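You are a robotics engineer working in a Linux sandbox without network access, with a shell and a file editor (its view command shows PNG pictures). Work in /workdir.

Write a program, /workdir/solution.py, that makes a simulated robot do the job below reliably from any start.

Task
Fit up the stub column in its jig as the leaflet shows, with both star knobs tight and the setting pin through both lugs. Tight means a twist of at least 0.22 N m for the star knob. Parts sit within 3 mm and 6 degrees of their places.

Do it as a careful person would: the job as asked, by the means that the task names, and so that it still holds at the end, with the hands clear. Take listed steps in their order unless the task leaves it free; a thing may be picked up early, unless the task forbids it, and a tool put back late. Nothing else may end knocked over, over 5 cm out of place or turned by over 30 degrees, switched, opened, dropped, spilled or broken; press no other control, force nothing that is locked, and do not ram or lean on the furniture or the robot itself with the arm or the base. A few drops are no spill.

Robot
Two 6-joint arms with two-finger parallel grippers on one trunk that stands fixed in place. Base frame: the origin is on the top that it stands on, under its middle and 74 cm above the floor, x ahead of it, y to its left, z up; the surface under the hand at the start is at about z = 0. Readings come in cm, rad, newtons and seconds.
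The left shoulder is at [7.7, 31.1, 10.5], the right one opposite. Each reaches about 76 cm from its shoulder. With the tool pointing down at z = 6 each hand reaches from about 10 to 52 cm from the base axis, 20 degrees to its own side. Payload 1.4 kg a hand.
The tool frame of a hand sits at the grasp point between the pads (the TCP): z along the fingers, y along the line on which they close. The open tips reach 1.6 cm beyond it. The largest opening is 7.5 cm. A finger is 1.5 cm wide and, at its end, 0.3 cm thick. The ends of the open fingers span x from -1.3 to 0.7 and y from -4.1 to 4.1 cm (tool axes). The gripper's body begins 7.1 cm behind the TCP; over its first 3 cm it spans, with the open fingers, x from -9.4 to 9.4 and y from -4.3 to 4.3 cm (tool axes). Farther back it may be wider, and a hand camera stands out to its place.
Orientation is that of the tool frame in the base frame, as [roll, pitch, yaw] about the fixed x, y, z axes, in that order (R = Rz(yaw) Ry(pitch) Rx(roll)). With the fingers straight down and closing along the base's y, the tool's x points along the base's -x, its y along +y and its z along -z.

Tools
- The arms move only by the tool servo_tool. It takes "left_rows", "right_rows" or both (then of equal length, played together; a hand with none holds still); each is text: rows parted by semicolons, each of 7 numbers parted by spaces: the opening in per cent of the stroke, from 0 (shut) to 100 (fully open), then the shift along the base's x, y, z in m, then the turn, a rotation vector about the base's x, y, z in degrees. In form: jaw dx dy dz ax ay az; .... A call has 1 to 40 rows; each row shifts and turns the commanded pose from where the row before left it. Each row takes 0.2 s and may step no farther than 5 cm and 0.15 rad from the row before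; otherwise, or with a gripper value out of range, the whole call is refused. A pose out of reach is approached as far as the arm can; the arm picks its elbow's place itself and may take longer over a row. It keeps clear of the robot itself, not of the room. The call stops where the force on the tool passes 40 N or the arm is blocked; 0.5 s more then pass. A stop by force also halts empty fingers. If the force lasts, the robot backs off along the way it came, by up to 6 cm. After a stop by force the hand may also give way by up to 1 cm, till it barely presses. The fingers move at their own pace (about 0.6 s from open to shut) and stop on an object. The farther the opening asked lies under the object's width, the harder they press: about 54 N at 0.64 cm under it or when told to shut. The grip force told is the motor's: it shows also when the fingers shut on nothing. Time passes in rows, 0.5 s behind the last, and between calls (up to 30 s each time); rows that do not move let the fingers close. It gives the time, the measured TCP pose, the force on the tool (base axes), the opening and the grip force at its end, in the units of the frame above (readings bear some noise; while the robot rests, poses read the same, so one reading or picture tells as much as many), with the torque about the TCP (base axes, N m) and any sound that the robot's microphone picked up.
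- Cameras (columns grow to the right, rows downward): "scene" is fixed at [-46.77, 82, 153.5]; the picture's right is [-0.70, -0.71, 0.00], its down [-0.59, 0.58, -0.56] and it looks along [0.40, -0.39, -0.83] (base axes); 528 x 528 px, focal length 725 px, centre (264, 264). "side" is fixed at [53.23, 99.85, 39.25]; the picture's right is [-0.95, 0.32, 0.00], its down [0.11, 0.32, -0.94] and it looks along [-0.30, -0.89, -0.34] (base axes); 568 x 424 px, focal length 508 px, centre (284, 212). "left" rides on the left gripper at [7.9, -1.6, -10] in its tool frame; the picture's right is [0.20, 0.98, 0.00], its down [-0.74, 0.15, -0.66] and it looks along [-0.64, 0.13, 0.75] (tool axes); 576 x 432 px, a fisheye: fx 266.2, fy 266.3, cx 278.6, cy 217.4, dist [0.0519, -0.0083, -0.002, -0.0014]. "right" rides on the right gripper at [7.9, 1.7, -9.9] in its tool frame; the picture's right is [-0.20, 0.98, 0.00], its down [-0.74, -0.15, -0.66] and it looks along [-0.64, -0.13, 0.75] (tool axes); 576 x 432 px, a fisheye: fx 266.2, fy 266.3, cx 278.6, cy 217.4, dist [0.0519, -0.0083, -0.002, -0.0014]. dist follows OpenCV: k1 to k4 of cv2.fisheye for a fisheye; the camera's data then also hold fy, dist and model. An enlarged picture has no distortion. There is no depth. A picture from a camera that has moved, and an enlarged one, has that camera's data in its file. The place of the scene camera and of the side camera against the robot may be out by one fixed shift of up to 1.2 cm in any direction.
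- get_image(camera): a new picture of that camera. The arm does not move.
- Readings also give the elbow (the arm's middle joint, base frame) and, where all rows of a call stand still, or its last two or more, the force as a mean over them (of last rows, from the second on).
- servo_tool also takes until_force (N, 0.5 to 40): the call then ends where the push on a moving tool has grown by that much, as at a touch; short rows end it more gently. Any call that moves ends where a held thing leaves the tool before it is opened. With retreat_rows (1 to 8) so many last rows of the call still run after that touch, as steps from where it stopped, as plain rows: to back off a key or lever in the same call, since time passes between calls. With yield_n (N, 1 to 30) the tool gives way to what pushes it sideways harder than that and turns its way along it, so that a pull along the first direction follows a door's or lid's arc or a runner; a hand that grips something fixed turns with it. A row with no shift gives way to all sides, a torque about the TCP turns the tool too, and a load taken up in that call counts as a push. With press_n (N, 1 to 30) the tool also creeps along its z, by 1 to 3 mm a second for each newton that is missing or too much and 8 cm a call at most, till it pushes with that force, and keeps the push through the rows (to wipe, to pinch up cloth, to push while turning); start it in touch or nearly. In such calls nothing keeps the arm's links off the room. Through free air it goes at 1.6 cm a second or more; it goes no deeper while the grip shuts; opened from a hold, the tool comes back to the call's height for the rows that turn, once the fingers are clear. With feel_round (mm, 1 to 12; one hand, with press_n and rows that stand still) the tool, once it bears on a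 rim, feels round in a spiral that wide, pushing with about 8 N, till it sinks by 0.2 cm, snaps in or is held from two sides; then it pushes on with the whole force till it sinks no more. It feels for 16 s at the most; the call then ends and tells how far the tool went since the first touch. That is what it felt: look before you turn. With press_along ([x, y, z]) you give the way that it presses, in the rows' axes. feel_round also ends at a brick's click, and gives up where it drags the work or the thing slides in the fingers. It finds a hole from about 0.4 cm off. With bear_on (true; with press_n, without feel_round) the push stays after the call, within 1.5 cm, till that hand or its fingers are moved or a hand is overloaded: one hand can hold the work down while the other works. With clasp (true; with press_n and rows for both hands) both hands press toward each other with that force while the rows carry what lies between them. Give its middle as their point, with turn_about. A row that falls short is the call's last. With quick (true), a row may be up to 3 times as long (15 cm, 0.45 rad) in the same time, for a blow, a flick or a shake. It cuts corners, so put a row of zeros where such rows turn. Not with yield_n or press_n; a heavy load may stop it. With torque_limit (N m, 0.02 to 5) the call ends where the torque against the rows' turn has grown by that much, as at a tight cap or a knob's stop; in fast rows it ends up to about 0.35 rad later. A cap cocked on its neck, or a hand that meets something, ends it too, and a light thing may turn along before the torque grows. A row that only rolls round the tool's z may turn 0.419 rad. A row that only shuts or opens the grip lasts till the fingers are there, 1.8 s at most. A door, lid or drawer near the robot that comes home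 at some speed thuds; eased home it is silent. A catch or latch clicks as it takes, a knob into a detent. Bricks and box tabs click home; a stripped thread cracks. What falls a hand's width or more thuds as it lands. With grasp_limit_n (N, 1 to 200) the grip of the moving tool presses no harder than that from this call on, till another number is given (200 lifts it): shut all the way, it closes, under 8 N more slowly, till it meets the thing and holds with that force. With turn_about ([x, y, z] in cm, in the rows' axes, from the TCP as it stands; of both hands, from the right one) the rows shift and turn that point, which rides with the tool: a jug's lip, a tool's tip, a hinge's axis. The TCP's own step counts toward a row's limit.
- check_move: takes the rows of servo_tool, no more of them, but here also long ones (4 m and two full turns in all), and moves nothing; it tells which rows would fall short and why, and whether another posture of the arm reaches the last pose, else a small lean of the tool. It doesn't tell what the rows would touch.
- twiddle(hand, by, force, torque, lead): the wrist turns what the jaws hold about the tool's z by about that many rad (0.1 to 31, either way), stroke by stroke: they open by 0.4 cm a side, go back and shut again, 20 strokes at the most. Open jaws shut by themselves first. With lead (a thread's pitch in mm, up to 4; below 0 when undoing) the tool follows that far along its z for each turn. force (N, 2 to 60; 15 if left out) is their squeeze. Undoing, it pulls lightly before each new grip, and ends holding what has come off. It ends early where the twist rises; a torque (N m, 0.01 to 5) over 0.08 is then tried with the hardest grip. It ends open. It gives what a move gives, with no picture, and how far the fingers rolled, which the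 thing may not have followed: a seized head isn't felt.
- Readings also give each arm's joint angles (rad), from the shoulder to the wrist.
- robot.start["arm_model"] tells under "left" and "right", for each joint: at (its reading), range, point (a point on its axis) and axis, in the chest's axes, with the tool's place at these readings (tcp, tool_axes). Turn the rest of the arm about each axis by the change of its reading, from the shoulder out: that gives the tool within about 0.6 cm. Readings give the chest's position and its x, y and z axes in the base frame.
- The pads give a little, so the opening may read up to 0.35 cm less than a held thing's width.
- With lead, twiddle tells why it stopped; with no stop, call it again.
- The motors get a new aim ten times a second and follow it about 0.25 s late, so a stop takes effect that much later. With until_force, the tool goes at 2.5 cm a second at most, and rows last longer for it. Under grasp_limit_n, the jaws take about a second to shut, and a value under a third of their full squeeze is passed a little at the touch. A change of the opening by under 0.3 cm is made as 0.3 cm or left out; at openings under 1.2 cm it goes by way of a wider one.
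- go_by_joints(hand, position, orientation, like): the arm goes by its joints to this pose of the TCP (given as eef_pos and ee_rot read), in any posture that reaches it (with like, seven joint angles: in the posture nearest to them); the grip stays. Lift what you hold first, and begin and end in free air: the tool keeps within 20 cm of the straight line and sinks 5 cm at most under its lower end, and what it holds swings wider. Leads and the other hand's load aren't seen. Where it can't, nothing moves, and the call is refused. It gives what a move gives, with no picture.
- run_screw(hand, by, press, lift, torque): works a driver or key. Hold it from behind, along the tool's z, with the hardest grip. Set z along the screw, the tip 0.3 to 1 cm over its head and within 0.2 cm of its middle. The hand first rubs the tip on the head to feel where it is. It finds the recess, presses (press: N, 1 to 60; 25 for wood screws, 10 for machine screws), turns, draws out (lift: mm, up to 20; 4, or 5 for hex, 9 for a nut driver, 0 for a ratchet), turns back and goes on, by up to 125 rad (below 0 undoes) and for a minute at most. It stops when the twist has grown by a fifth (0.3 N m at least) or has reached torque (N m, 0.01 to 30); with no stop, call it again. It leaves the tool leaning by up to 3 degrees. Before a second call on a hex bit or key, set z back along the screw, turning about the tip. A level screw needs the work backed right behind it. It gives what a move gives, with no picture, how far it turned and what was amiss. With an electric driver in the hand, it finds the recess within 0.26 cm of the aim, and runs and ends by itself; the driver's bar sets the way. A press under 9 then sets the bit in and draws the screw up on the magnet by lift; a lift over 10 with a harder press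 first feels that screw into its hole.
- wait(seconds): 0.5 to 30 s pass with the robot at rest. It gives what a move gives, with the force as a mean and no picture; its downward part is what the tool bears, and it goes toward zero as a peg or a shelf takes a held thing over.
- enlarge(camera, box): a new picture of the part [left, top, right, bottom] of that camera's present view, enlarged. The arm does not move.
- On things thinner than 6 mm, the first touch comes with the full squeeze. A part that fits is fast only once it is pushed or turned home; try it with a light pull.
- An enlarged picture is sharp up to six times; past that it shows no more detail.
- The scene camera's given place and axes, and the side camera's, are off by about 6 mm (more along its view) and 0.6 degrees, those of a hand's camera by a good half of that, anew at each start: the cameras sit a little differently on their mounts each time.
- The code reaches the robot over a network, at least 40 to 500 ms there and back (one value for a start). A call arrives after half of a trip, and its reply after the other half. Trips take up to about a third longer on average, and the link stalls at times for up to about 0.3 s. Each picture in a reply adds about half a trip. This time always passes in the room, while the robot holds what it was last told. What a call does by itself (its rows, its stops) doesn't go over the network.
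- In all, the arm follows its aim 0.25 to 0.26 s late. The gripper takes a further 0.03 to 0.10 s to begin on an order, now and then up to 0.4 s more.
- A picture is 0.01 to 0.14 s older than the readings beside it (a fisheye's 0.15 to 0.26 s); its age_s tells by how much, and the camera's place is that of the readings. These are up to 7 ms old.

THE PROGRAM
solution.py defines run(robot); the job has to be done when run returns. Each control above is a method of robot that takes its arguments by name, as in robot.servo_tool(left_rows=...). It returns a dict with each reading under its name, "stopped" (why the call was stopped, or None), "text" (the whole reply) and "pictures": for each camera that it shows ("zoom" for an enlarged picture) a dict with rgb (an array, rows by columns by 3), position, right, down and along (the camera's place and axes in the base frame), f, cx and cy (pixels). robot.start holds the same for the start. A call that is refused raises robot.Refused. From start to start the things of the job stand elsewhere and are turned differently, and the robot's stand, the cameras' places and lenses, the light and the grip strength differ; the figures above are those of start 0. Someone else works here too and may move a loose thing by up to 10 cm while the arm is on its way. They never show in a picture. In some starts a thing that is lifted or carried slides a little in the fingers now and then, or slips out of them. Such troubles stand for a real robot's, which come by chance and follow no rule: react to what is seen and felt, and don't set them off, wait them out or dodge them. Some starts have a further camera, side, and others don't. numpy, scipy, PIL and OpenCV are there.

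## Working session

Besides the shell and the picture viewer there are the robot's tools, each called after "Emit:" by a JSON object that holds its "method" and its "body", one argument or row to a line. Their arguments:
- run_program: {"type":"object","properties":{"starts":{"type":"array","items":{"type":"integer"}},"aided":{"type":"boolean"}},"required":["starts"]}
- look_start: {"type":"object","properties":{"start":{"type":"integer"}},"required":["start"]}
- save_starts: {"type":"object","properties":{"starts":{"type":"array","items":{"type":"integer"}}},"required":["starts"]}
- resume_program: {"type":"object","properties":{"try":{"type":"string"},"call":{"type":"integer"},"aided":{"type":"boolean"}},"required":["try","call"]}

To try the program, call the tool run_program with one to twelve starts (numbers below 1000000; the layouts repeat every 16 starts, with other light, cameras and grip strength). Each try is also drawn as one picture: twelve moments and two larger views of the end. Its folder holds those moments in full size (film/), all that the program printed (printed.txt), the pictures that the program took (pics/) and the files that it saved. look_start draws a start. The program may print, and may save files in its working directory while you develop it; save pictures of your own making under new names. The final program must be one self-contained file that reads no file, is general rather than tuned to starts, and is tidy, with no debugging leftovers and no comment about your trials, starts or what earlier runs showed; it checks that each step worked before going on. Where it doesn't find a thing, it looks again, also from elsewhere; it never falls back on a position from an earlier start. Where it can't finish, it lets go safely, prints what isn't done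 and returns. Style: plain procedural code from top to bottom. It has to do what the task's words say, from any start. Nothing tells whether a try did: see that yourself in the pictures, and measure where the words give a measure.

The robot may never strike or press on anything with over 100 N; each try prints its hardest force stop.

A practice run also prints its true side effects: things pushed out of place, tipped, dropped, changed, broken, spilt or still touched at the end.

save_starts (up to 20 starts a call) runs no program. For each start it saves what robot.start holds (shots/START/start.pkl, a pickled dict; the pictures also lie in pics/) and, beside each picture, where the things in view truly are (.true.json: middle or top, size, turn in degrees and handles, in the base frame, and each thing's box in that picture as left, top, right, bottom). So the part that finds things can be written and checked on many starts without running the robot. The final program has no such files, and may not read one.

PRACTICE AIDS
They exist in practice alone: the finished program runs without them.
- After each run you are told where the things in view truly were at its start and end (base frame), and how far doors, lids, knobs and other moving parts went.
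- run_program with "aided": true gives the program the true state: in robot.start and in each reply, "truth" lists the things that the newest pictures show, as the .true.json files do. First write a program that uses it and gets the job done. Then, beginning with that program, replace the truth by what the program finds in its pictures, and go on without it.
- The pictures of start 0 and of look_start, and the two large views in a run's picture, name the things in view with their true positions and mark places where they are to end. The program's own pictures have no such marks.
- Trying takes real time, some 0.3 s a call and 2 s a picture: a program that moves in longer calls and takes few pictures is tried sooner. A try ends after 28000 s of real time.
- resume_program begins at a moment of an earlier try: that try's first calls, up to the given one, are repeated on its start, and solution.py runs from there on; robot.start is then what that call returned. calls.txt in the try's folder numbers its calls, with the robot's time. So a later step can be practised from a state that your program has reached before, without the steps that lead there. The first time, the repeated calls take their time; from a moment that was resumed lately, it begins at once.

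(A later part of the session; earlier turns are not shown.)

```bash
cd /workdir/dev; cat geo.py kin.py track.py parts.py
```

```text
import itertools
import numpy as np
import cv2
from scipy.optimize import least_squares
from scipy.spatial.transform import Rotation

# ---------------------------------------------------------------- poses (cm, degrees)

def pose(position=(0, 0, 0), rotation=None):
    M = np.eye(4)
    M[:3, 3] = position
    if rotation is not None:
        M[:3, :3] = rotation
    return M


def shift(x=0.0, y=0.0, z=0.0):
    return pose((x, y, z))


def turn(axis, degrees):
    return pose(rotation=Rotation.from_euler(axis, degrees, degrees=True).as_matrix())


def flat(x, y, z, yaw):
    return shift(x, y, z) @ turn('z', yaw)


def inverse(M):
    return pose(-M[:3, :3].T @ M[:3, 3], M[:3, :3].T)


def apply(M, points):
    return np.asarray(points, float) @ M[:3, :3].T + M[:3, 3]


def from_twist(v):
    return pose(v[:3], Rotation.from_rotvec(v[3:]).as_matrix())


def to_twist(M):
    return np.r_[M[:3, 3], Rotation.from_matrix(M[:3, :3]).as_rotvec()]


def yaw_of(M):
    return np.degrees(np.arctan2(M[1, 0], M[0, 0]))


def wrap(angle, period=360.0):
    return (angle + period / 2) % period - period / 2


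def unit(v):
    return v / (np.linalg.norm(v, axis=-1, keepdims=True) + 1e-12)


# ---------------------------------------------------------------- cameras

def camera_pose(picture):
    u, _, vt = np.linalg.svd(np.array([picture['right'], picture['down'], picture['along']], float).T)
    return pose(picture['position'], u @ vt)


def project(picture, P):
    """Pixels of points given in the camera's own frame."""
    if 'dist' not in picture:
        return picture['f'] * P[..., :2] / np.maximum(P[..., 2:], 1e-3) + (picture['cx'], picture['cy'])
    r = np.hypot(P[..., 0], P[..., 1]) + 1e-9
    angle = np.minimum(np.arctan2(r, P[..., 2]), 1.5)
    k, a = picture['dist'], angle * angle
    scale = angle * (1 + a * (k[0] + a * (k[1] + a * (k[2] + a * k[3])))) / r
    return P[..., :2] * scale[..., None] * (picture['f'], picture['fy']) + (picture['cx'], picture['cy'])


def sight(picture, pixels):
    """Unit rays of pixels, in the camera's own frame."""
    xy = (np.asarray(pixels, float) - (picture['cx'], picture['cy'])) / (picture['f'], picture.get('fy', picture['f']))
    if 'dist' not in picture:
        return unit(np.concatenate([xy, np.ones_like(xy[..., :1])], -1))
    r = np.linalg.norm(xy, axis=-1, keepdims=True) + 1e-9
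    angle, k = r.copy(), picture['dist']
    for _ in range(8):
        a = angle * angle
        angle = r / (1 + a * (k[0] + a * (k[1] + a * (k[2] + a * k[3]))))
    return np.concatenate([xy / r * np.sin(angle), np.cos(angle)], -1)


def on_level(picture, camera, pixels, z):
    d = sight(picture, pixels) @ camera[:3, :3].T
    return camera[:3, 3] + d * ((z - camera[2, 3]) / np.minimum(d[..., 2], -1e-3))[..., None]


# ---------------------------------------------------------------- solids

def solid(faces):
    """A mesh from plane faces; each is a list of loops, the outer one anticlockwise from outside."""
    triangles, owner, normals, sides = [], [], [], {}
    for loops in faces:
        outer = np.array(loops[0], float)
        normal = unit(np.cross(outer, np.roll(outer, -1, 0)).sum(0))
        for loop in loops:
            loop = np.array(loop, float)
            for i in range(1, len(loop) - 1):
                triangles.append(loop[[0, i, i + 1]])
                owner.append(len(normals))
            for a, b in zip(loop, np.roll(loop, -1, 0)):
                key = frozenset((tuple(a.round(6)), tuple(b.round(6))))
                sides.setdefault(key, [a, b]).append(normal)
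        normals.append(normal)
    edges = np.array([s for s in sides.values() if len(s) == 4])
    return {'triangles': np.array(triangles), 'owner': np.array(owner), 'normals': np.array(normals)[owner],
            'edges': edges[:, :2], 'beside': edges[:, 2:]}


def anticlockwise(outline):
    p = np.array(outline, float)
    q = np.roll(p, -1, 0)
    return p if (p[:, 0] * q[:, 1] - p[:, 1] * q[:, 0]).sum() > 0 else p[::-1]


def prism(outline, z0, z1, holes=()):
    loops = [anticlockwise(outline)] + [anticlockwise(h)[::-1] for h in holes]
    faces = [[[(x, y, z1) for x, y in loop] for loop in loops], [[(x, y, z0) for x, y in loop[::-1]] for loop in loops]]
    for loop in loops:
        for a, b in zip(loop, np.roll(loop, -1, 0)):
            faces.append([[(*a, z0), (*b, z0), (*b, z1), (*a, z1)]])
    return solid(faces)


def loft(rings):
    """A solid through rings of points, each anticlockwise about the way to the next."""
    faces = [[rings[0][::-1]], [rings[-1]]]
    for low, high in zip(rings, rings[1:]):
        for i in range(len(low)):
            faces.append([[low[i - 1], low[i], high[i], high[i - 1]]])
    return solid(faces)


def circle(x, y, radius, n=20):
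    a = np.arange(n) * 2 * np.pi / n
    return np.c_[x + radius * np.cos(a), y + radius * np.sin(a)]


def oblong(x, y, length, width, chamfer=0.0):
    a, b, c = length / 2, width / 2, chamfer
    if not c:
        return np.array([(-a, -b), (a, -b), (a, b), (-a, b)]) + (x, y)
    return np.array([(c - a, -b), (a - c, -b), (a, c - b), (a, b - c), (a - c, b), (c - a, b), (-a, b - c), (-a, c - b)]) + (x, y)


def lathe(x, y, profile, n=20):
    return loft([[(*p, z) for p in circle(x, y, radius, n)] for radius, z in profile])


def moved(mesh, M):
    R = M[:3, :3].T
    return dict(mesh, triangles=apply(M, mesh['triangles']), edges=apply(M, mesh['edges']),
                normals=mesh['normals'] @ R, beside=mesh['beside'] @ R)


def joined(meshes):
    first = np.cumsum([0] + [m['owner'][-1] + 1 for m in meshes])
    whole = {key: np.concatenate([m[key] for m in meshes]) for key in ('triangles', 'normals', 'edges', 'beside')}
    return dict(whole, owner=np.concatenate([m['owner'] + n for m, n in zip(meshes, first)]))


def hidden(points, mesh, eye, slack=0.04):
    """Which points the mesh hides from the eye; all three are in one frame."""
    corners = mesh['triangles'] - eye
    depth = np.einsum('ij,ij->i', corners[:, 0], mesh['normals'])
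    front = depth < 0
    covered = np.zeros(len(points), bool)
    if not front.any() or not len(points):
        return covered
    corners, normals, depth = corners[front], mesh['normals'][front], depth[front]
    distance = np.linalg.norm(points - eye, axis=1)
    rays = (points - eye) / distance[:, None]
    spokes = unit(corners.reshape(-1, 3))
    middle = unit(spokes.mean(0))
    cone = (spokes @ middle).min()
    near = np.flatnonzero(rays @ middle >= (cone if cone > 0 else -1))
    rays = rays[near] + (1.1e-6, 2.3e-6, 0.7e-6)
    above = sum((rays @ np.cross(corners[:, i - 1], corners[:, i]).T > 0).astype(np.int8) for i in range(3))
    starts = np.flatnonzero(np.diff(mesh['owner'][front], prepend=-1))
    winding = np.add.reduceat((above == 0).astype(np.int8) - (above == 3), starts, axis=1)
    reach = depth[starts] / np.minimum(rays @ normals[starts].T, -1e-9)
    covered[near] = ((winding != 0) & (reach < distance[near, None] - slack)).any(1)
    return covered


#DEV{
import os, pickle, time
cv2.setNumThreads(1)
np.set_printoptions(precision=2, suppress=True, linewidth=200)
def note(*a):
    with open('log.txt', 'a') as f:
        print(*[round(float(x), 2) if isinstance(x, (float, np.floating)) else x for x in a], file=f)
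SNAPS=[0]
def snap(scene, views, label):
    from track import outline
    ims=[]
    for pic,cam in views:
        im=pic['rgb'][:,:,::-1].copy(); s=outline(scene,pic,cam,4)
        cols=[(0,255,0),(0,255,255),(255,0,255),(255,255,0),(0,128,255)]; names=list(scene)
        for o,(u,v) in zip(s['owner'],s['pixels']): im[int(v),int(u)]=cols[names.index(o)%5]
        ims.append(np.pad(im,((0,576-im.shape[0]),(0,0),(0,0))))
    SNAPS[0]+=1; os.makedirs('snaps',exist_ok=True)
    cv2.imwrite(f'snaps/{SNAPS[0]:03d}.jpg',np.hstack(ims),[1,92]); return SNAPS[0]
from devtools import checkpoint
#DEV}
from geo import *

# ---------------------------------------------------------------- the arms

SIDE = {'left': 1.0, 'right': -1.0}
DOWN = pose(rotation=np.diag([-1.0, 1.0, -1.0]))
UPPER_ARM, FOREARM, WRIST = 26.4, (24.5, 6.0), 7.4
DRAWN = {hand: {'foot': np.array([6, 30 * side, 10.5]), 'pads': np.array([-4.4, 0, -16.63])} for hand, side in SIDE.items()}
LOWEST = np.array([-2.5, -1.536, 0.035, -1.536, -1.536, -2.06])
HIGHEST = np.array([2.5, 2.059, 3.054, 1.536, 1.536, 2.06])


def spin(axis, angle):
    i, j = (axis + 1) % 3, (axis + 2) % 3
    M = np.zeros(np.shape(angle) + (4, 4))
    M[..., axis, axis] = M[..., 3, 3] = 1
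    M[..., i, i] = M[..., j, j] = np.cos(angle)
    M[..., j, i] = np.sin(angle)
    M[..., i, j] = -M[..., j, i]
    return M


def links(arm, q):
    """The frames of the six joints and of the tool, for one set of angles or for many."""
    frames = [pose(arm['foot']) @ spin(2, q[..., 0])]
    frames.append(frames[-1] @ shift(2) @ spin(1, q[..., 1]))
    frames.append(frames[-1] @ shift(z=UPPER_ARM) @ spin(1, q[..., 2] - np.pi / 2))
    frames.append(frames[-1] @ shift(FOREARM[0], 0, FOREARM[1]) @ spin(1, q[..., 3] - np.pi / 2))
    frames.append(frames[-1] @ shift(z=-WRIST) @ spin(0, q[..., 4]))
    frames.append(frames[-1] @ spin(2, q[..., 5]))
    return frames + [frames[-1] @ pose(arm['pads']) @ DOWN]


def jacobian(arm, q):
    frames = links(arm, q)
    axes = np.array([frame[:3, axis] for frame, axis in zip(frames, (2, 1, 1, 1, 0, 2))])
    levers = frames[-1][:3, 3] - np.array([frame[:3, 3] for frame in frames[:6]])
    return np.vstack([np.cross(axes, levers).T, axes.T])


def joints_for(arm, tool):
    """The joint angles for a tool pose, limits aside; None beyond the arm's length."""
    wrist = tool @ DOWN @ pose(-arm['pads'])
    x, y, z = wrist[:3, 3] - arm['foot']
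    yaw = np.arctan2(y, x)
    R = spin(2, -yaw)[:3, :3] @ wrist[:3, :3]
    pitch = np.arctan2(R[0, 2], R[2, 2])
    r, z = np.hypot(x, y) - 2 + WRIST * np.sin(pitch), z + WRIST * np.cos(pitch)
    forearm = np.hypot(*FOREARM)
    cosine = (r * r + z * z - UPPER_ARM ** 2 - forearm ** 2) / (2 * UPPER_ARM * forearm)
    if abs(cosine) > 1:
        return None
    bend = np.arccos(cosine)
    shoulder = np.arctan2(r, z) - np.arctan2(forearm * np.sin(bend), UPPER_ARM + forearm * cosine)
    elbow = bend + np.arctan2(FOREARM[1], FOREARM[0])
    return np.array([yaw, shoulder, elbow, pitch + np.pi - shoulder - elbow,
                     -np.arcsin(np.clip(R[1, 2], -1, 1)), np.arctan2(R[1, 0], R[1, 1])])


def aimed(position, heading, lean=0.0):
    """A tool pose whose camera looks toward the heading; the fingers lean forward from straight down."""
    return flat(*position, heading) @ turn('y', -lean) @ DOWN


def tool_read(reply, hand):
    return pose(reply[hand + '_eef_pos'], Rotation.from_euler('xyz', reply[hand + '_ee_rot']).as_matrix())
from kin import *

# ---------------------------------------------------------------- fitting edges of known shapes to pictures
# A scene maps names to nodes. A node stands at a pose in its parent's frame and may be moved by the fit;
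# its doubt is a 6 x 6 root of the covariance of that pose.

ROUNDING = 0.012


def doubt(x=0.0, y=0.0, z=0.0, roll=0.0, pitch=0.0, yaw=0.0):
    return np.diag([x, y, z, *np.radians([roll, pitch, yaw])])


def node(parent, at, mesh=None, root=None, traced=True):
    return {'parent': parent, 'at': at, 'mesh': mesh, 'root': root, 'traced': traced, 'u': np.zeros(6)}


def lineage(scene, name):
    return [] if name is None else [name] + lineage(scene, scene[name]['parent'])


def local(n):
    return n['at'] if n['root'] is None else n['at'] @ from_twist(n['root'] @ n['u'])


def placed(scene, name):
    return np.eye(4) if name is None else placed(scene, scene[name]['parent']) @ local(scene[name])


def gradients(picture, blur):
    """Colour gradients of the picture, in units of what counts as a clear edge."""
    store = picture.setdefault('gradients', {})
    if blur not in store:
        image = cv2.GaussianBlur(16 * np.sqrt(picture['rgb'].astype(np.float32) + 6), (0, 0), blur)
        gx, gy = cv2.Sobel(image, -1, 1, 0), cv2.Sobel(image, -1, 0, 1)
        grain = np.median(np.linalg.norm(gx[::5, ::5], axis=2))
        clear = max(3.5 * grain, 36 / (blur + 0.5))
        store[blur] = gx / clear, gy / clear
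    return store[blur]


def in_picture(picture, pixels, border=3):
    height, width = picture['rgb'].shape[:2]
    inside = ((pixels > border) & (pixels < (width - border, height - border))).all(-1)
    if 'dist' in picture:
        inside &= np.linalg.norm(pixels - (picture['cx'], picture['cy']), axis=-1) < 1.03 * picture['f']
    return inside


def edge_points(picture, mesh, M, spacing):
    """Points along the mesh's edges that face the camera, with their ways, in the mesh's frame, and their edges' numbers."""
    edges, beside = mesh['edges'], mesh['beside']
    facing = np.einsum('ijk,ik->ij', beside, inverse(M)[:3, 3] - edges.mean(1)) > 0
    sharp = np.einsum('ij,ij->i', beside[:, 0], beside[:, 1]) < 0.8
    edges = edges[np.where(sharp, facing.any(1), facing[:, 0] != facing[:, 1])]
    ends = unit(apply(M, edges))
    length = picture['f'] * np.linalg.norm(ends[:, 1] - ends[:, 0], axis=1) / spacing
    marks = np.arange(0.5, length.sum())
    which = np.searchsorted(np.cumsum(length), marks)
    part = (np.cumsum(length)[which] - marks) / length[which]
    way = edges[which, 1] - edges[which, 0]
    points = edges[which, 0] + way * part[:, None]
    seen = apply(M, points)
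    keep = (seen[:, 2] > 1) & in_picture(picture, project(picture, seen))
    return points[keep], unit(way[keep]), which[keep]


def outline(scene, picture, camera, spacing):
    """The edge points that the camera should see: owner, place in the owner's frame, pixel and normal."""
    to_camera = inverse(placed(scene, camera))
    frames = {name: to_camera @ placed(scene, name) for name, n in scene.items() if n['mesh'] is not None}
    owner, edge, own, points, ways = [], [], [], [], []
    for name, M in frames.items():
        if scene[name]['traced']:
            P, way, which = edge_points(picture, scene[name]['mesh'], M, spacing)
            owner += [name] * len(P)
            edge += list(which)
            own.append(P)
            points.append(apply(M, P))
            ways.append(way @ M[:3, :3].T)
    owner, own, points, ways = np.array(owner, str), np.vstack(own), np.vstack(points), np.vstack(ways)
    keep = np.ones(len(points), bool)
    for name, M in frames.items():
        back = inverse(M)
        keep[keep] = ~hidden(apply(back, points[keep]), scene[name]['mesh'], back[:3, 3])
    pixels = project(picture, points[keep])
    along = unit(project(picture, points[keep] + 0.01 * ways[keep]) - pixels)
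    return {'owner': owner[keep], 'edge': np.array(edge)[keep], 'own': own[keep], 'points': points[keep], 'pixels': pixels,
            'normals': np.c_[-along[:, 1], along[:, 0]]}


def edges_near(picture, pixels, normals, radius):
    """Offsets along each normal, and strengths, of the best few edges that run the right way."""
    gx, gy = gradients(picture, 0.8 if radius < 8 else 1.4)
    steps = np.arange(-radius - 1, radius + 2)
    along = np.c_[normals[:, 1], -normals[:, 0]]
    across_sum = along_sum = 0
    for aside in (-1.5, 0, 1.5):
        at = (pixels[:, None] + normals[:, None] * steps[:, None] + along[:, None] * aside - 0.5).astype(np.float32)
        x, y = (cv2.remap(g, at[..., 0], at[..., 1], cv2.INTER_LINEAR) for g in (gx, gy))
        across_sum = across_sum + x * normals[:, :1, None] + y * normals[:, 1:, None]
        along_sum = along_sum + x * along[:, :1, None] + y * along[:, 1:, None]
    g = np.linalg.norm(across_sum, axis=2) / 3
    clean = g - np.linalg.norm(along_sum, axis=2) / 2
    before, here, after = g[:, :-2], g[:, 1:-1], g[:, 2:]
    strength = np.where((here >= after) & (here > before) & (clean[:, 1:-1] > 0.25), clean[:, 1:-1], 0)
    offsets = steps[1:-1] + 0.5 * (before - after) / np.minimum(before - 2 * here + after, -1e-6)
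    best = np.argsort(-strength, axis=1)[:, :4]
    strength = np.take_along_axis(strength, best, 1)
    return np.take_along_axis(offsets, best, 1).clip(-99, 99), strength / np.sqrt(1 + strength ** 2)


def fit(scene, views, radii, spacing=5):
    """Moves the doubtful nodes onto the edges in the views, each a picture and its camera's node."""
    free = [name for name, n in scene.items() if n['root'] is not None]
    for radius in radii:
        found = []
        for picture, camera in views:
            seen = outline(scene, picture, camera, spacing)
            if len(seen['own']):
                found.append((picture, camera, seen, *edges_near(picture, seen['pixels'], seen['normals'], radius)))
        for width in radius * np.array([0.6, 0.45, 0.33, 0.25]):
            H = np.eye(6 * len(free))
            b = -np.concatenate([scene[name]['u'] for name in free])
            poses = {name: placed(scene, name) for name in scene}
            support = {}
            for picture, camera, seen, offsets, strengths in found:
                to_camera = inverse(poses[camera])
                for name in np.unique(seen['owner']):
                    rows = seen['owner'] == name
                    P, normals = apply(to_camera @ poses[name], seen['own'][rows]), seen['normals'][rows]
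                    pixels = project(picture, P)
                    slope = np.stack([((project(picture, P + step) - pixels) * normals).sum(1) for step in 1e-3 * np.eye(3)], 1) * 1e3
                    misses = offsets[rows] - ((pixels - seen['pixels'][rows]) * normals).sum(1)[:, None]
                    likely = strengths[rows] * np.exp(-0.5 * (misses / width) ** 2)
                    pick = np.arange(len(P)), likely.argmax(1)
                    weight = likely[pick] / (likely[pick] + 0.25) / max(width, 1.0) ** 2
                    carriers, eyes = lineage(scene, name), lineage(scene, camera)
                    J = np.zeros((len(P), len(b)))
                    for k, other in enumerate(free):
                        sign = (other in carriers) - (other in eyes)
                        if sign:
                            M = to_camera @ poses[other]
                            pull = slope @ M[:3, :3]
                            J[:, 6 * k:6 * k + 6] = sign * np.c_[pull, np.cross(apply(inverse(M), P), pull)] @ scene[other]['root']
                    # The points of one edge share an error, as edges are a little rounded.
                    terms = np.c_[J, misses[pick]]
                    starts = np.flatnonzero(np.diff(seen['edge'][rows], prepend=-1))
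                    sums = np.add.reduceat(terms * weight[:, None], starts)
                    blunt = (ROUNDING * np.linalg.norm(slope, axis=1, keepdims=True)) ** 2
                    shared = np.add.reduceat(weight, starts) + 1 / blunt[starts, 0]
                    products = terms.T @ (terms * weight[:, None]) - sums.T @ (sums / shared[:, None])
                    H += products[:-1, :-1]
                    b += products[:-1, -1]
                    matched = (strengths[rows] * np.exp(-0.5 * misses ** 2 / (1 + blunt))).max(1).sum()
                    support[name] = support.get(name, 0) + np.array([matched, len(P)])
            for name, step in zip(free, np.linalg.solve(H, b).reshape(-1, 6)):
                scene[name]['u'] = scene[name]['u'] + step
    covariance = np.linalg.inv(H)
    for k, name in enumerate(free):
        root = scene[name]['root']
        scene[name]['covariance'] = root @ covariance[6 * k:6 * k + 6, 6 * k:6 * k + 6] @ root.T
    for name, n in scene.items():
        n['matched'], n['expected'] = support.get(name, (0.0, 0.0))


def edge_maps(picture, blur):
    """For each of eight directions, how near each pixel is to an edge across that direction, from 0 to 255."""
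    if 'maps' not in picture:
        gx, gy = gradients(picture, 0.8)
        xx, xy, yy = (gx * gx).sum(2), (gx * gy).sum(2), (gy * gy).sum(2)
        picture['maps'] = []
        for angle in np.arange(8) * np.pi / 8:
            c, s = np.float32(np.cos(angle)), np.float32(np.sin(angle))
            across = np.maximum(c * c * xx + 2 * c * s * xy + s * s * yy, 0)
            strength = np.maximum(np.sqrt(across) - 1.5 * np.sqrt(np.maximum(xx + yy - across, 0)) - 0.2, 0)
            picture['maps'].append((255 * strength / (1 + strength)).astype(np.uint8))
    reach = np.ones((2 * int(blur / 2) + 1,) * 2, np.uint8)
    maps = np.array([cv2.GaussianBlur(cv2.dilate(m, reach), (0, 0), blur) for m in picture['maps']])
    maps[:, [0, -1]] = maps[:, :, [0, -1]] = 0
    return maps


def search(scene, name, picture, camera, blurs=(6, 4, 2.5, 1.5, 1), count=1500):
    """Tries many poses of one node within its doubt and moves it to the one that meets most edges."""
    n = scene[name]
    seen = outline(scene, picture, camera, 4)
    is_eye = name in lineage(scene, camera)
    rows = np.flatnonzero([(name in lineage(scene, owner)) != is_eye for owner in seen['owner']])
    if len(rows) < 8:
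        return
    rows = rows[np.linspace(0, len(rows) - 1, min(len(rows), 260)).astype(int)]
    bins = np.round(np.arctan2(seen['normals'][rows, 1], seen['normals'][rows, 0]) / (np.pi / 8)).astype(int) % 8
    to_camera = inverse(placed(scene, camera))
    rest = to_camera @ placed(scene, n['parent']) @ n['at']
    now = to_camera @ placed(scene, name)
    own = apply(inverse(rest if is_eye else now), seen['points'][rows])
    height, width = picture['rgb'].shape[:2]
    rng = np.random.default_rng(0)
    used = np.abs(n['root']).sum(0) > 0
    tries = np.vstack([n['u'], rng.normal(size=(2 * count, 6)) * used])
    for blur in blurs:
        maps = edge_maps(picture, blur)
        for _ in range(2):
            twists = tries @ n['root'].T
            R = Rotation.from_rotvec(twists[:, 3:]).as_matrix()
            if is_eye:
                P = apply(now, (own - twists[:, None, :3]) @ R)
            else:
                P = apply(rest, own @ R.transpose(0, 2, 1) + twists[:, None, :3])
            pixels = project(picture, P).astype(int)
            score = maps[bins, pixels[..., 1].clip(0, height - 1), pixels[..., 0].clip(0, width - 1)].mean(1) / 255
            order = np.argsort(0.002 * (tries ** 2).sum(1) - score)
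            best = tries[order[:max(count // 25, 12)]]
            first, second, third = (best[rng.integers(len(best), size=count)] for _ in range(3))
            tries = np.vstack([best, first + rng.uniform(0.1, 0.7, (count, 1)) * (second - third)])
    n['u'] = best[0]
from track import *

# ---------------------------------------------------------------- the shapes of things
# Each thing's frame lies on the face that it rests on. Blocks are what the arms keep clear of.

BOTH = (-1, 1)
UPRIGHT = turn('x', 90)
BOARD = turn('y', -32)


def jig_mesh():
    solids = [prism(oblong(0, 0, 19, 30, 0.4), 0, 2, [circle(a * 7.8, y, 0.8, 14) for a in BOTH for y in range(-10, 11, 5)])]
    for a in BOTH:
        solids += [lathe(a * 4.8, -a * 4.8, [(0.65, 2), (0.65, 2.9), (0.3, 3.72)], 14),
                   lathe(a * 4.5, a * 9, [(0.5, 2), (0.5, 4.62)], 14),
                   prism(oblong(a * 4.5, a * 12.1, 3.55, 1.8), 2, 2.58)]
        for b in BOTH:
            solids += [prism(oblong(a * 4.5 + b * 1.565, a * 12.1, 0.4, 1.55), 2.58, 3.2),
                       prism(circle(a * 8.1, b * 13.6, 0.5, 14), 2, 2.03)]
    return joined(solids)


def holder_mesh():
    slots = [oblong(-4.25, 7.5 - 5 * k, 2.1, 0.7) for k in range(4)] + [oblong(4.25, 7.5 - 5 * k, 2.5, 0.7) for k in range(2)]
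    solids = [prism(oblong(0, 0, 15.5, 20), 0, 2, slots)]
    for a in BOTH:
        solids.append(prism(oblong(4.25 + a * 2.3, -5.5, 0.8, 4), 2, 2.8))
        solids += [prism(oblong(4.25 + a * 2.3, -5.5 + b * 1.06, 0.8, 0.58), 2.8, 3.2) for b in BOTH]
    return joined(solids)


def rest_mesh():
    return joined([prism(oblong(0, 0, 15, 23.5), 0, 0.8)] + [prism(oblong(a * 3.05, 0, 1, 22.5), 0.8, 2) for a in BOTH])


def sole_mesh():
    holes = [oblong(0, 0, 5.1, 5.1)] + [circle(a * 4.8, b * 4.8, 0.705, 16) for a in BOTH for b in BOTH]
    holes += [oblong(a * 4.5, 0, 2, 0.66) for a in BOTH] + [oblong(0, a * 4.5, 0.66, 2) for a in BOTH]
    return prism(oblong(0, 0, 13, 13, 0.2), 0, 0.6, holes)


def head_mesh():
    holes = [oblong(a * 2.35, 0, 0.4, 2.1) for a in BOTH] + [oblong(0, a * 1.6, 2.4, 0.66) for a in BOTH]
    return prism(oblong(0, 0, 9.4, 5.6, 0.2), 0, 0.6, holes)


def post_mesh():
    tube = prism(oblong(0, 0, 5, 5, 0.2), 0, 10, [oblong(0, 0, 4.4, 4.4, 0.1)])
    return joined([tube] + [prism(oblong(a * 2.35, 0, 0.3, 2), 10, 10.6) for a in BOTH])


def knob_mesh():
    angle = np.arange(36) * np.pi / 18
    radius = 1.8 + 0.2 * np.cos(6 * angle)
    star = np.c_[radius * np.cos(angle), radius * np.sin(angle)]
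    return joined([prism(star, 0.87, 2.4, [circle(0, 0, 0.55)]), lathe(0, 0, [(1.15, 0), (1.15, 0.87)], 24)])


def tabbed(profile, tab, holes=()):
    """An upright plate whose profile begins and ends on its foot, with a tab below."""
    half = [(tab / 2 - 0.05, -0.56), (tab / 2, -0.42), (tab / 2, 0)]
    under = [(-x, z) for x, z in half[::-1]] + half
    return moved(prism(under + profile, -0.29, 0.29, holes), UPRIGHT)


MESH = {
    'jig': jig_mesh(), 'holder': holder_mesh(), 'rest': rest_mesh(),
    'leaflet': moved(prism(oblong(0, 0, 0.3, 42), 0, 30), inverse(BOARD)),
    'sole': sole_mesh(), 'head': head_mesh(), 'post': post_mesh(), 'knob': knob_mesh(),
    'strap': prism(oblong(0, 0, 7, 2.4, 0.2), 0, 1, [circle(0, 0, 0.58)]),
    'gusset': tabbed([(1.8, 0), (1.8, 1.15), (-0.3, 6), (-1.9, 6), (-1.9, 0.6), (-1.3, 0)], 1.9),
    'lug': tabbed([(2.2, 0), (2.2, 4.1), (1.9, 4.4), (-1.9, 4.4), (-2.2, 4.1), (-2.2, 0)], 2.3, [circle(0, 2.6, 0.7)]),
    'pin': moved(lathe(0, 0, [(0.35, -4.5), (0.627, -3.6), (0.627, 3.6), (0.35, 4.5)], 24), turn('y', 90))}


def block(x, y, length, width, low, high, frame=np.eye(4)):
    return frame @ shift(x, y, (low + high) / 2), np.array([length, width, high - low]) / 2


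BLOCKS = {
    'jig': [block(0, 0, 19, 30, 0, 2)] + [b for a in BOTH for b in (
        block(a * 4.8, -a * 4.8, 1.2, 1.2, 2, 3.7), block(a * 4.5, a * 9, 1, 1, 2, 4.6), block(a * 4.5, a * 12.1, 3.6, 1.8, 2, 3.2))],
    'holder': [block(0, 0, 15.5, 20, 0, 2)] + [b for a in BOTH for b in (
        block(4.25 + a * 2.3, -5.5, 0.8, 4, 2, 2.8), block(4.25 + a * 2.3, -5.5, 0.8, 2.7, 2.8, 3.2))],
    'rest': [block(0, 0, 15, 23.5, 0, 0.8)] + [block(a * 3.05, 0, 1, 22.5, 0.8, 2) for a in BOTH],
    'leaflet': [block(5, 0, 11, 43, 0, 31, inverse(BOARD)), block(10, 0, 20, 43, 0, 1)],
    'sole': [block(0, 0, 13, 13, 0, 0.6)], 'head': [block(0, 0, 9.4, 5.6, 0, 0.6)],
    'post': [block(0, 0, 5, 5, 0, 10), block(0, 0, 5, 2, 10, 10.6)],
    'knob': [block(0, 0, 3.8, 3.8, 0, 2.4)], 'strap': [block(0, 0, 7, 2.4, 0, 1)],
    'gusset': [block(-0.05, 0, 3.7, 0.6, -0.6, 2.5), block(-0.35, 0, 3.1, 0.6, 2.5, 4.2), block(-0.7, 0, 2.4, 0.6, 4.2, 6)],
    'lug': [block(0, 0, 4.4, 0.6, -0.6, 4.4)], 'pin': [block(0, 0, 9, 1.2, -0.6, 0.6)]}

# A finger's sections in the tool frame: z, front, back, and its inner and outer side beyond the opening.
FINGER = [(-6.3, 0.55, -7.9, 0.4, 2.7), (-3.3, 0.42, -5.18, 0.216, 1.646), (-1.09, 0.37, -3.2, 0.085, 0.76),
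          (0.2, 0.36, -2.03, 0.005, 0.538), (1.6, 0.37, -0.756, 0.0, 0.285)]
PALM = prism(oblong(-4.3, 0, 10.6, 9.8), -16, -6.3)


def fingers_mesh(opening, spare=0.0):
    fingers = []
    for side in BOTH:
        rings = []
        for z, front, back, inner, outer in FINGER:
            ring = [(back - spare, inner - spare), (front + spare, inner - spare),
                    (front + spare, outer + spare), (back - spare, inner + 0.25 + spare)]
            rings.append([(x, side * (opening / 2 + y), z + spare) for x, y in ring[::side]])
        fingers.append(loft(rings))
    return joined(fingers)
```

```bash
cd /workdir/dev; cat arm.py see.py
```

```text
from parts import *

# ---------------------------------------------------------------- keeping clear
# The cell is a dict: the robot, its newest readings, the things (a scene) and each hand's calibration and load.

STROKE = 7.5
STAND = [block(0, 0, 11, 11, 0, 9), block(-3, 0, 9, 9, 9, 30), block(-8, 0, 14, 16, 30, 80)] + [
    b for side in BOTH for b in (block(6, 30 * side, 8.5, 8.5, 0, 14), block(5.5, 30 * side, 8.5, 21, 0, 1))]
ARM_BALLS = {1: [(0, 0, 0, 5.5), (0, 0, 5, 5), (0, 0, 10, 4.3), (0, 0, 16, 4.3), (0, 0, 21, 4.3)],
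             2: [(0, 0, 0, 5.2), (5, 0, 5, 4.6), (11, 0, 6, 4), (17, 0, 6, 4), (24.5, 0, 6, 4.6)],
             3: [(0, 0, -7.4, 4.6), (4, 0, -7.4, 3.6), (-4, 0, -7.4, 3.6)]}


class Trouble(Exception):
    """A step did not work."""


def other(hand):
    return 'right' if hand == 'left' else 'left'


def kind_of(name):
    return name.split()[0]


def hand_balls(hand, opening):
    """Balls, as x, y, z and radius in the tool frame, that wrap the gripper and its camera."""
    z = np.r_[np.arange(1.6, -2, -0.45), -2.6, -3.4, -4.4, -5.4]
    front, back, inner, outer = (np.interp(z, *np.array(FINGER).T[[0, k]]) for k in range(1, 5))
    front = np.maximum(front, 0.5)
    balls = [np.c_[x, side * (opening / 2 + y), z, 0 * z] for side in BOTH
             for x, y in ((front, inner), (front, outer), (back, inner), (back, inner + 0.3), ((front + back) / 2, outer * 0.8))]
    balls.append([(x, y, -7.4, 1.1) for x in np.linspace(-8.5, 0, 6) for y in np.linspace(-4, 4, 6)])
    balls.append([(0, side * (opening / 2 + 1.7), -6.8, 1.1) for side in BOTH])
    balls.append([(-4.4, 0, z, 3.6) for z in (-11, -14, -17)])
    balls.append([(x, -SIDE[hand] * (0.2 * x), z, r) for x, z, r in ((1, -11, 1.8), (3.5, -11, 1.5), (5.8, -11, 1.6), (8.3, -10.5, 2.1))])
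    return np.vstack(balls)


def thing_balls(kind, M):
    points = []
    for frame, half in BLOCKS[kind]:
        grid = np.meshgrid(*(np.linspace(-h, h, int(np.ceil(h / 0.8)) + 1) for h in half))
        grid = np.stack(grid, -1).reshape(-1, 3)
        points.append(apply(M @ frame, grid[(np.abs(grid) > half - 1e-6).sum(1) > 1]))
    points = np.vstack(points)
    return np.c_[points, np.zeros(len(points))]


def carried(frames, balls):
    balls = np.asarray(balls, float)
    centres = balls[:, :3] @ frames[:, :3, :3].transpose(0, 2, 1) + frames[:, None, :3, 3]
    return np.concatenate([centres, np.tile(balls[:, 3:], (len(frames), 1, 1))], 2)


def joints_read(cell, hand):
    a, side = cell['now'][hand + '_joint angles'], SIDE[hand]
    return np.array([-a[0] * side, a[1], a[3], a[4], (a[5] - np.pi / 2) * side, a[6] * side])


def joints_now(cell, hand):
    return joints_read(cell, hand) + cell[hand]['offsets']


def tool_now(cell, hand):
    """Where the tool truly is: the readings, with the joints' offsets and what the last look added."""
    arm, q, drift = cell[hand], joints_read(cell, hand), cell[hand]['drift']
    tool = tool_read(cell['now'], hand) @ inverse(links(DRAWN[hand], q)[-1]) @ links(arm, q + arm['offsets'])[-1]
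    return pose(tool[:3, 3] + drift[:3, 3], drift[:3, :3] @ tool[:3, :3])


def obstacles(cell, hand=None, without=()):
    """The blocks round an arm, the other arm's among them if a hand is named."""
    things = cell['things']
    blocks = STAND + cell['unseen']
    for name in things:
        if name not in without and things[name]['parent'] not in SIDE and name not in SIDE:
            M = placed(things, name)
            blocks = blocks + [(M @ frame, half) for frame, half in BLOCKS[kind_of(name)]]
    if hand:
        frames = links(cell[other(hand)], joints_now(cell, other(hand)))
        blocks = blocks + [block(0, 0, 10, 10, -5, 31, frames[1]), block(11, 0, 36, 10, -4, 11, frames[2]),
                           block(0, 0, 15, 10, -12, 4, frames[3]), block(0, 0, 21, 13, -20, 2, frames[6])]
    return np.array([inverse(frame) for frame, _ in blocks]), np.array([half for _, half in blocks])


def gaps_to(back, half, points):
    """How far points are outside a block, given by the inverse of its frame and its half sizes."""
    outside = np.abs(apply(back, points)) - half
    return np.linalg.norm(np.maximum(outside, 0), axis=-1) + np.minimum(outside.max(-1), 0)


def clearance(cell, hand, q, balls, blocks):
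    """The least gap, for each row of joint angles, between the arm and the table, the blocks and itself."""
    frames = links(cell[hand], np.atleast_2d(q))
    limbs = np.concatenate([carried(frames[k], b) for k, b in ARM_BALLS.items()], 1)
    gripper = carried(frames[-1], balls)
    own = gripper[:, (balls[:, 3] > 0) & (balls[:, 3] < 3)][:, :, None] - limbs[:, None, :10] * (1, 1, 1, -1)
    least = (np.linalg.norm(own[..., :3], axis=3) - own[..., 3]).min((1, 2), initial=9) + 2
    everything = np.concatenate([limbs[:, 5:], gripper], 1)
    centres, radii = everything[..., :3], everything[..., 3]
    least = np.minimum(least, (centres[..., 2] - radii).min(1))
    for back, half in zip(*blocks):
        if half.max() > 7 or gaps_to(back, half, frames[-1][:, :3, 3]).min() < 25:
            least = np.minimum(least, (gaps_to(back, half, centres) - radii).min(1))
    return least


def leeway(arm, q):
    """How far the nearest joint, or its reading, is from its limit."""
    if q is None:
        return -1.0
    both = np.array([q, q - arm['offsets']])
    return np.minimum(both - LOWEST, HIGHEST - both).min()


def load_balls(cell, hand):
    balls = [hand_balls(hand, cell['now'][hand + '_grip_width'])]
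    for name, thing in cell['things'].items():
        if thing['parent'] == hand:
            balls.append(thing_balls(kind_of(name), thing['at']))
    return np.vstack(balls)


def between(a, b, step=0.04):
    return np.linspace(a, b, int(np.abs(b - a).max() / step) + 2)


def route(cell, hand, goal):
    """Joint angles to pass through, so that the arm and its load stay clear on the way to the goal.
    Random paths grow from both ends till two can be joined; the berth is lessened where none can."""
    start, balls, blocks = joints_now(cell, hand), load_balls(cell, hand), obstacles(cell, hand)
    ends, rng = np.array([start, goal]), np.random.default_rng(len(cell['failures']))
    places, gaps = links(cell[hand], ends)[-1][:, :3, 3], clearance(cell, hand, ends, balls, blocks)

    def free(a, b):
        for step in (0.2, 0.03):
            q = between(a, b, step)
            away = np.linalg.norm(links(cell[hand], q)[-1][:, None, :3, 3] - places, axis=2)
            if (clearance(cell, hand, q, balls, blocks) < np.minimum(berth, (gaps - 0.15 + 0.06 * berth * away).min(1))).any():
                return False
        return True

    def length(path):
        return np.linalg.norm(np.diff(path, axis=0), axis=1).sum()

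    for berth in (2.5, 1.6, 1.0):
        if free(start, goal):
            return [start, goal]
        trees, found = ([[start]], [[goal]]), []
        for count in range(500):
            side = count % 2
            path = trees[side][int(len(trees[side]) * rng.random() ** 2)]
            step = rng.normal(size=6) * (0.3, 0.25, 0.3, 0.3, 0.3, 0.4) + rng.random() * np.array([0, -0.6, 0, 0.1, 0, 0])
            q = np.clip(path[-1] + rng.uniform(0.1, 0.7 + count / 500) * step, LOWEST + 0.15, HIGHEST - 0.15)
            if q[2] > 0.4 and free(path[-1], q):
                trees[side].append(path + [q])
                joins = sorted((path + [q] + rest[::-1] for rest in trees[1 - side]), key=length)
                found += [join[::1 - 2 * side] for join in joins[:3] if free(q, join[len(path) + 1])]
            if len(found) > 5 or found and count > 150:
                break
        if found:
            path = min(found, key=length)
            for k in range(len(path) - 2, 0, -1):
                if free(path[k - 1], path[k + 1]):
                    del path[k]
            return path
    raise Trouble(f'the {hand} arm has no clear way')


# ---------------------------------------------------------------- moving

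def step_between(a, b):
    """The shift, and the turn about the TCP, from one pose to another, in the base's axes."""
    return np.r_[b[:3, 3] - a[:3, 3], Rotation.from_matrix(b[:3, :3] @ a[:3, :3].T).as_rotvec()]


def servo(cell, hand, steps, **options):
    jaw = 100 * cell[hand]['jaw'] / STROKE
    rows = [' '.join(f'{v:.5f}' for v in (jaw, *step[:3] / 100, *np.degrees(step[3:]))) for step in np.array(steps, float)]
    for first in range(0, len(rows), 40):
        cell['now'] = cell['robot'].servo_tool(**{hand + '_rows': ';'.join(rows[first:first + 40])}, **options)
        if cell['now']['stopped']:
            note('STOP', hand, cell['now']['stopped'], cell['now'][hand + '_wrist_force'], cell['now'][hand + '_eef_pos'])
            break
    cell['things'][hand]['at'] = tool_now(cell, hand)
    return cell['now']['stopped']


def eased(count):
    """From 0 to 1 in so many gentle steps, and one more to come to rest."""
    t = np.r_[np.linspace(0, 1, count + 1), 1]
    return t * t * (3 - 2 * t)


def travel(cell, hand, goal):
    """Goes through free air to these joint angles."""
    if leeway(cell[hand], goal) < -0.01:
        raise Trouble(f'the {hand} arm falls short')
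    cell[hand]['drift'] = np.eye(4)
    path = np.array(route(cell, hand, goal)) - cell[hand]['offsets']
    # The arm sags more as it stretches, so each leg is short and begins from a new reading.
    legs = [np.linspace(a, b, int(np.abs(b - a)[1:3].max() / 0.5) + 2)[1:] for a, b in zip(path, path[1:])]
    for stop in np.vstack(legs):
        start = joints_read(cell, hand)
        tools = links(DRAWN[hand], np.linspace(start, stop, 21))[-1]
        pace = np.abs([step_between(a, b) for a, b in zip(tools, tools[1:])])
        count = int(30 * max(np.linalg.norm(pace[:, :3], axis=1).max() / 3.5, np.linalg.norm(pace[:, 3:], axis=1).max() / 0.13)) + 3
        tools = links(DRAWN[hand], start + eased(count)[:, None] * (stop - start))[-1]
        if servo(cell, hand, [step_between(a, b) for a, b in zip(tools, tools[1:])]):
            raise Trouble(f'the {hand} arm was stopped on its way')
    reach = np.linalg.norm(tool_now(cell, hand)[:2, 3] - DRAWN[hand]['foot'][:2])
    cell[hand]['drift'] = shift(z=-0.015 * max(reach - 30, 0))


def come_to_rest(cell, hand):
    for count in range(8):
        before = cell['now'][hand + '_eef_pos']
        cell['now'] = cell['robot'].wait(seconds=0.5)
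        if np.linalg.norm(np.subtract(cell['now'][hand + '_eef_pos'], before)) < 0.04:
            break
        note('   swings', np.subtract(cell['now'][hand + '_eef_pos'], before))
    cell['things'][hand]['at'] = tool_now(cell, hand)


def step_to(cell, hand, tool):
    """The step of the readings that takes the true tool to this pose."""
    step = step_between(tool_now(cell, hand), tool)
    read, true = jacobian(DRAWN[hand], joints_read(cell, hand)), jacobian(cell[hand], joints_now(cell, hand))
    weights = np.array([1, 1, 1, 20, 20, 20])
    A = true * weights[:, None]
    return step + (read - true) @ np.linalg.solve(A.T @ A + 0.5 * np.eye(6), A.T @ (step * weights))


def glide(cell, hand, tool, speed=1.0, **options):
    """Goes straight to a pose close by, by so many cm a row."""
    step = step_to(cell, hand, tool)
    count = int(1.5 * max(np.linalg.norm(step[:3]) / speed, np.linalg.norm(step[3:]) / 0.06)) + 1
    return servo(cell, hand, np.diff(eased(count))[:, None] * step, **options)


def sweep(cell, hand, tools, **options):
    """Moves the tool as from each of these poses to the next."""
    drift = cell[hand]['drift']
    q = [joints_for(cell[hand], pose(M[:3, 3] - drift[:3, 3], drift[:3, :3].T @ M[:3, :3])) for M in tools]
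    if any(angles is None for angles in q):
        raise Trouble(f'the {hand} arm falls short')
    tools = links(DRAWN[hand], np.array(q) - cell[hand]['offsets'])[-1]
    return servo(cell, hand, [step_between(a, b) for a, b in zip(tools, tools[1:])] + [np.zeros(6)], **options)


def rise(cell, hand, height, rows=3):
    return servo(cell, hand, np.outer(np.diff(eased(rows)), (0, 0, height, 0, 0, 0)))


def miss(cell, hand, tool, point=(0, 0, 0)):
    """How far, in cm and degrees, a point of the tool is from where this pose would put it."""
    step = step_between(tool_now(cell, hand) @ shift(*point), tool @ shift(*point))
    return np.linalg.norm(step[:3]), np.degrees(np.linalg.norm(step[3:]))


def settle(cell, hand, tool, within=0.1, point=(0, 0, 0), tries=6):
    """Nudges the tool until it rests at the pose in spite of the joints' friction; eases off if something is in its way."""
    start, sent = tool_read(cell['now'], hand), np.zeros(6)
    for _ in range(tries):
        far, turned = miss(cell, hand, tool, point)
        step = step_to(cell, hand, tool)
        if far < within and turned < 0.2 + 6 * within or servo(cell, hand, np.outer([0.5, 0.4, 0, 0], step)):
            return
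        sent += 0.9 * step
        lost = sent - step_between(start, tool_read(cell['now'], hand))
        if np.linalg.norm(lost[:3]) > 0.75:
            note('   held up', lost)
            servo(cell, hand, np.outer([-0.4, -0.3, 0], lost))
            return


def open_to(cell, hand, opening, **options):
    cell[hand]['jaw'] = float(np.clip(opening, 0, STROKE))
    servo(cell, hand, np.zeros((3, 6)), **options)
    return cell['now'][hand + '_grip_width']
from arm import *

# ---------------------------------------------------------------- looking

def new_cell(robot):
    cell = {'robot': robot, 'now': robot.start, 'things': {}, 'views': [], 'done': {}, 'failures': [],
            'unseen': [block(55, 0, 90, 200, 0, 11), block(70, 0, 40, 200, 0, 30)]}
    for hand in SIDE:
        lens = robot.start['pictures'][hand]
        cell[hand] = {'foot': DRAWN[hand]['foot'], 'pads': DRAWN[hand]['pads'] + (-0.2, 0, 0.22), 'offsets': np.zeros(6),
                      'first joints': joints_read(cell, hand), 'drift': np.eye(4), 'jaw': STROKE, 'lens': lens,
                      'mount': inverse(tool_read(robot.start, hand)) @ camera_pose(lens),
                      'mount doubt': doubt(0.4, 0.4, 0.6, 0.3, 0.3, 0.3)}
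        cell['things'][hand] = node(None, tool_now(cell, hand))
    return cell


def wide_picture(cell, hand):
    come_to_rest(cell, hand)
    return cell['robot'].get_image(camera=hand)['pictures'][hand]


def close_picture(cell, hand, points):
    """An enlarged picture round points that are given in the camera's frame."""
    lens = cell[hand]['lens']
    size = np.array(lens['rgb'].shape[1::-1])
    pixels = project(lens, points)
    low = np.clip(pixels.min(0) - 8, (60, 0), size - (120, 60))
    high = np.clip(pixels.max(0) + 8, low + 50, size - (60, 0))
    return cell['robot'].enlarge(camera=hand, box=[int(v) for v in (*low, *high)])['pictures']['zoom']


def share(n):
    """The part of a node's edges that the last fit found."""
    return n['matched'] / max(n['expected'], 10)


def calibrate_mount(cell, hand):
    """Finds the camera's true place on the gripper from the fingers' outline."""
    arm, opening = cell[hand], cell['now'][hand + '_grip_width']
    tips = [(0, side * (opening / 2 + 1.2), z) for side in BOTH for z in (2, -2)]
    picture = close_picture(cell, hand, apply(inverse(arm['mount']), tips))
    scene = {'camera': node(None, arm['mount'], root=arm['mount doubt']), 'fingers': node(None, np.eye(4), fingers_mesh(opening))}
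    search(scene, 'camera', picture, 'camera')
    fit(scene, [(picture, 'camera')], (8, 5, 3, 2))
    note('mount', hand, share(scene['fingers']), apply(inverse(placed(scene, 'camera')), (0, 0, 0)))
    if share(scene['fingers']) > 0.3:
        arm['mount'] = placed(scene, 'camera')
        arm['mount doubt'] = np.linalg.cholesky(scene['camera']['covariance'] + doubt(0.02, 0.02, 0.04, 0.02, 0.02, 0.02) ** 2)


def viewpoint(cell, hand, target, distance, roll=None, sides=None):
    """The cost and the joint angles of a pose from which the hand's camera sees a point from about that far,
    from above or from one of these sides."""
    rng, now = np.random.default_rng(len(cell['views'])), joints_now(cell, hand)
    choices = []
    for _ in range(1200):
        slant = abs(rng.normal(0, 30)) if sides is None else rng.uniform(0, 70)
        far, aside = distance * rng.uniform(0.8, 1.25), rng.uniform((-32, -18), (-6, 18))
        eye = pose(target) @ turn('zxz', (rng.uniform(0, 360), 180 - slant, rng.uniform(0, 360))) @ shift(z=-far)
        q = joints_for(cell[hand], eye @ turn('xy', aside) @ inverse(cell[hand]['mount']))
        if leeway(cell[hand], q) > 0.12 and q[2] > 0.5:
            cost = slant / 25 if sides is None else 4 * np.arccos((-sides @ eye[:3, 2]).max())
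            cost += 4 * abs(np.log(far / distance)) + (0.25 * np.abs(q - now).sum() if roll is None else abs(q[5] - roll))
            choices.append((cost, q))
    balls, blocks = load_balls(cell, hand), obstacles(cell)
    for cost, q in sorted(choices, key=lambda choice: choice[0]):
        if clearance(cell, hand, q, balls, blocks)[0] > 3:
            return cost, q
    return np.inf, None


def view(cell, target, distance, hands=SIDE, roll=None, sides=None):
    """Has the handier arm look at a point and keeps the picture; tells which hand that is, if any could."""
    _, q, hand = min(((*viewpoint(cell, hand, target, distance, roll, sides), hand) for hand in hands), key=lambda choice: choice[0])
    if q is None:
        return None
    park(cell, other(hand))
    travel(cell, hand, q)
    cell['views'].append({'hand': hand, 'picture': wide_picture(cell, hand), 'joints': joints_read(cell, hand),
                          'opening': cell['now'][hand + '_grip_width']})
    return hand


def tool_of(cell, seen):
    return links(cell[seen['hand']], seen['joints'] + cell[seen['hand']]['offsets'])[-1]


def park(cell, hand):
    goal = np.array([SIDE[hand] * 0.5, -0.35, 1.75, 1.2, 0, 0])
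    if np.abs(joints_now(cell, hand) - goal).max() > 0.2:
        travel(cell, hand, goal)
```

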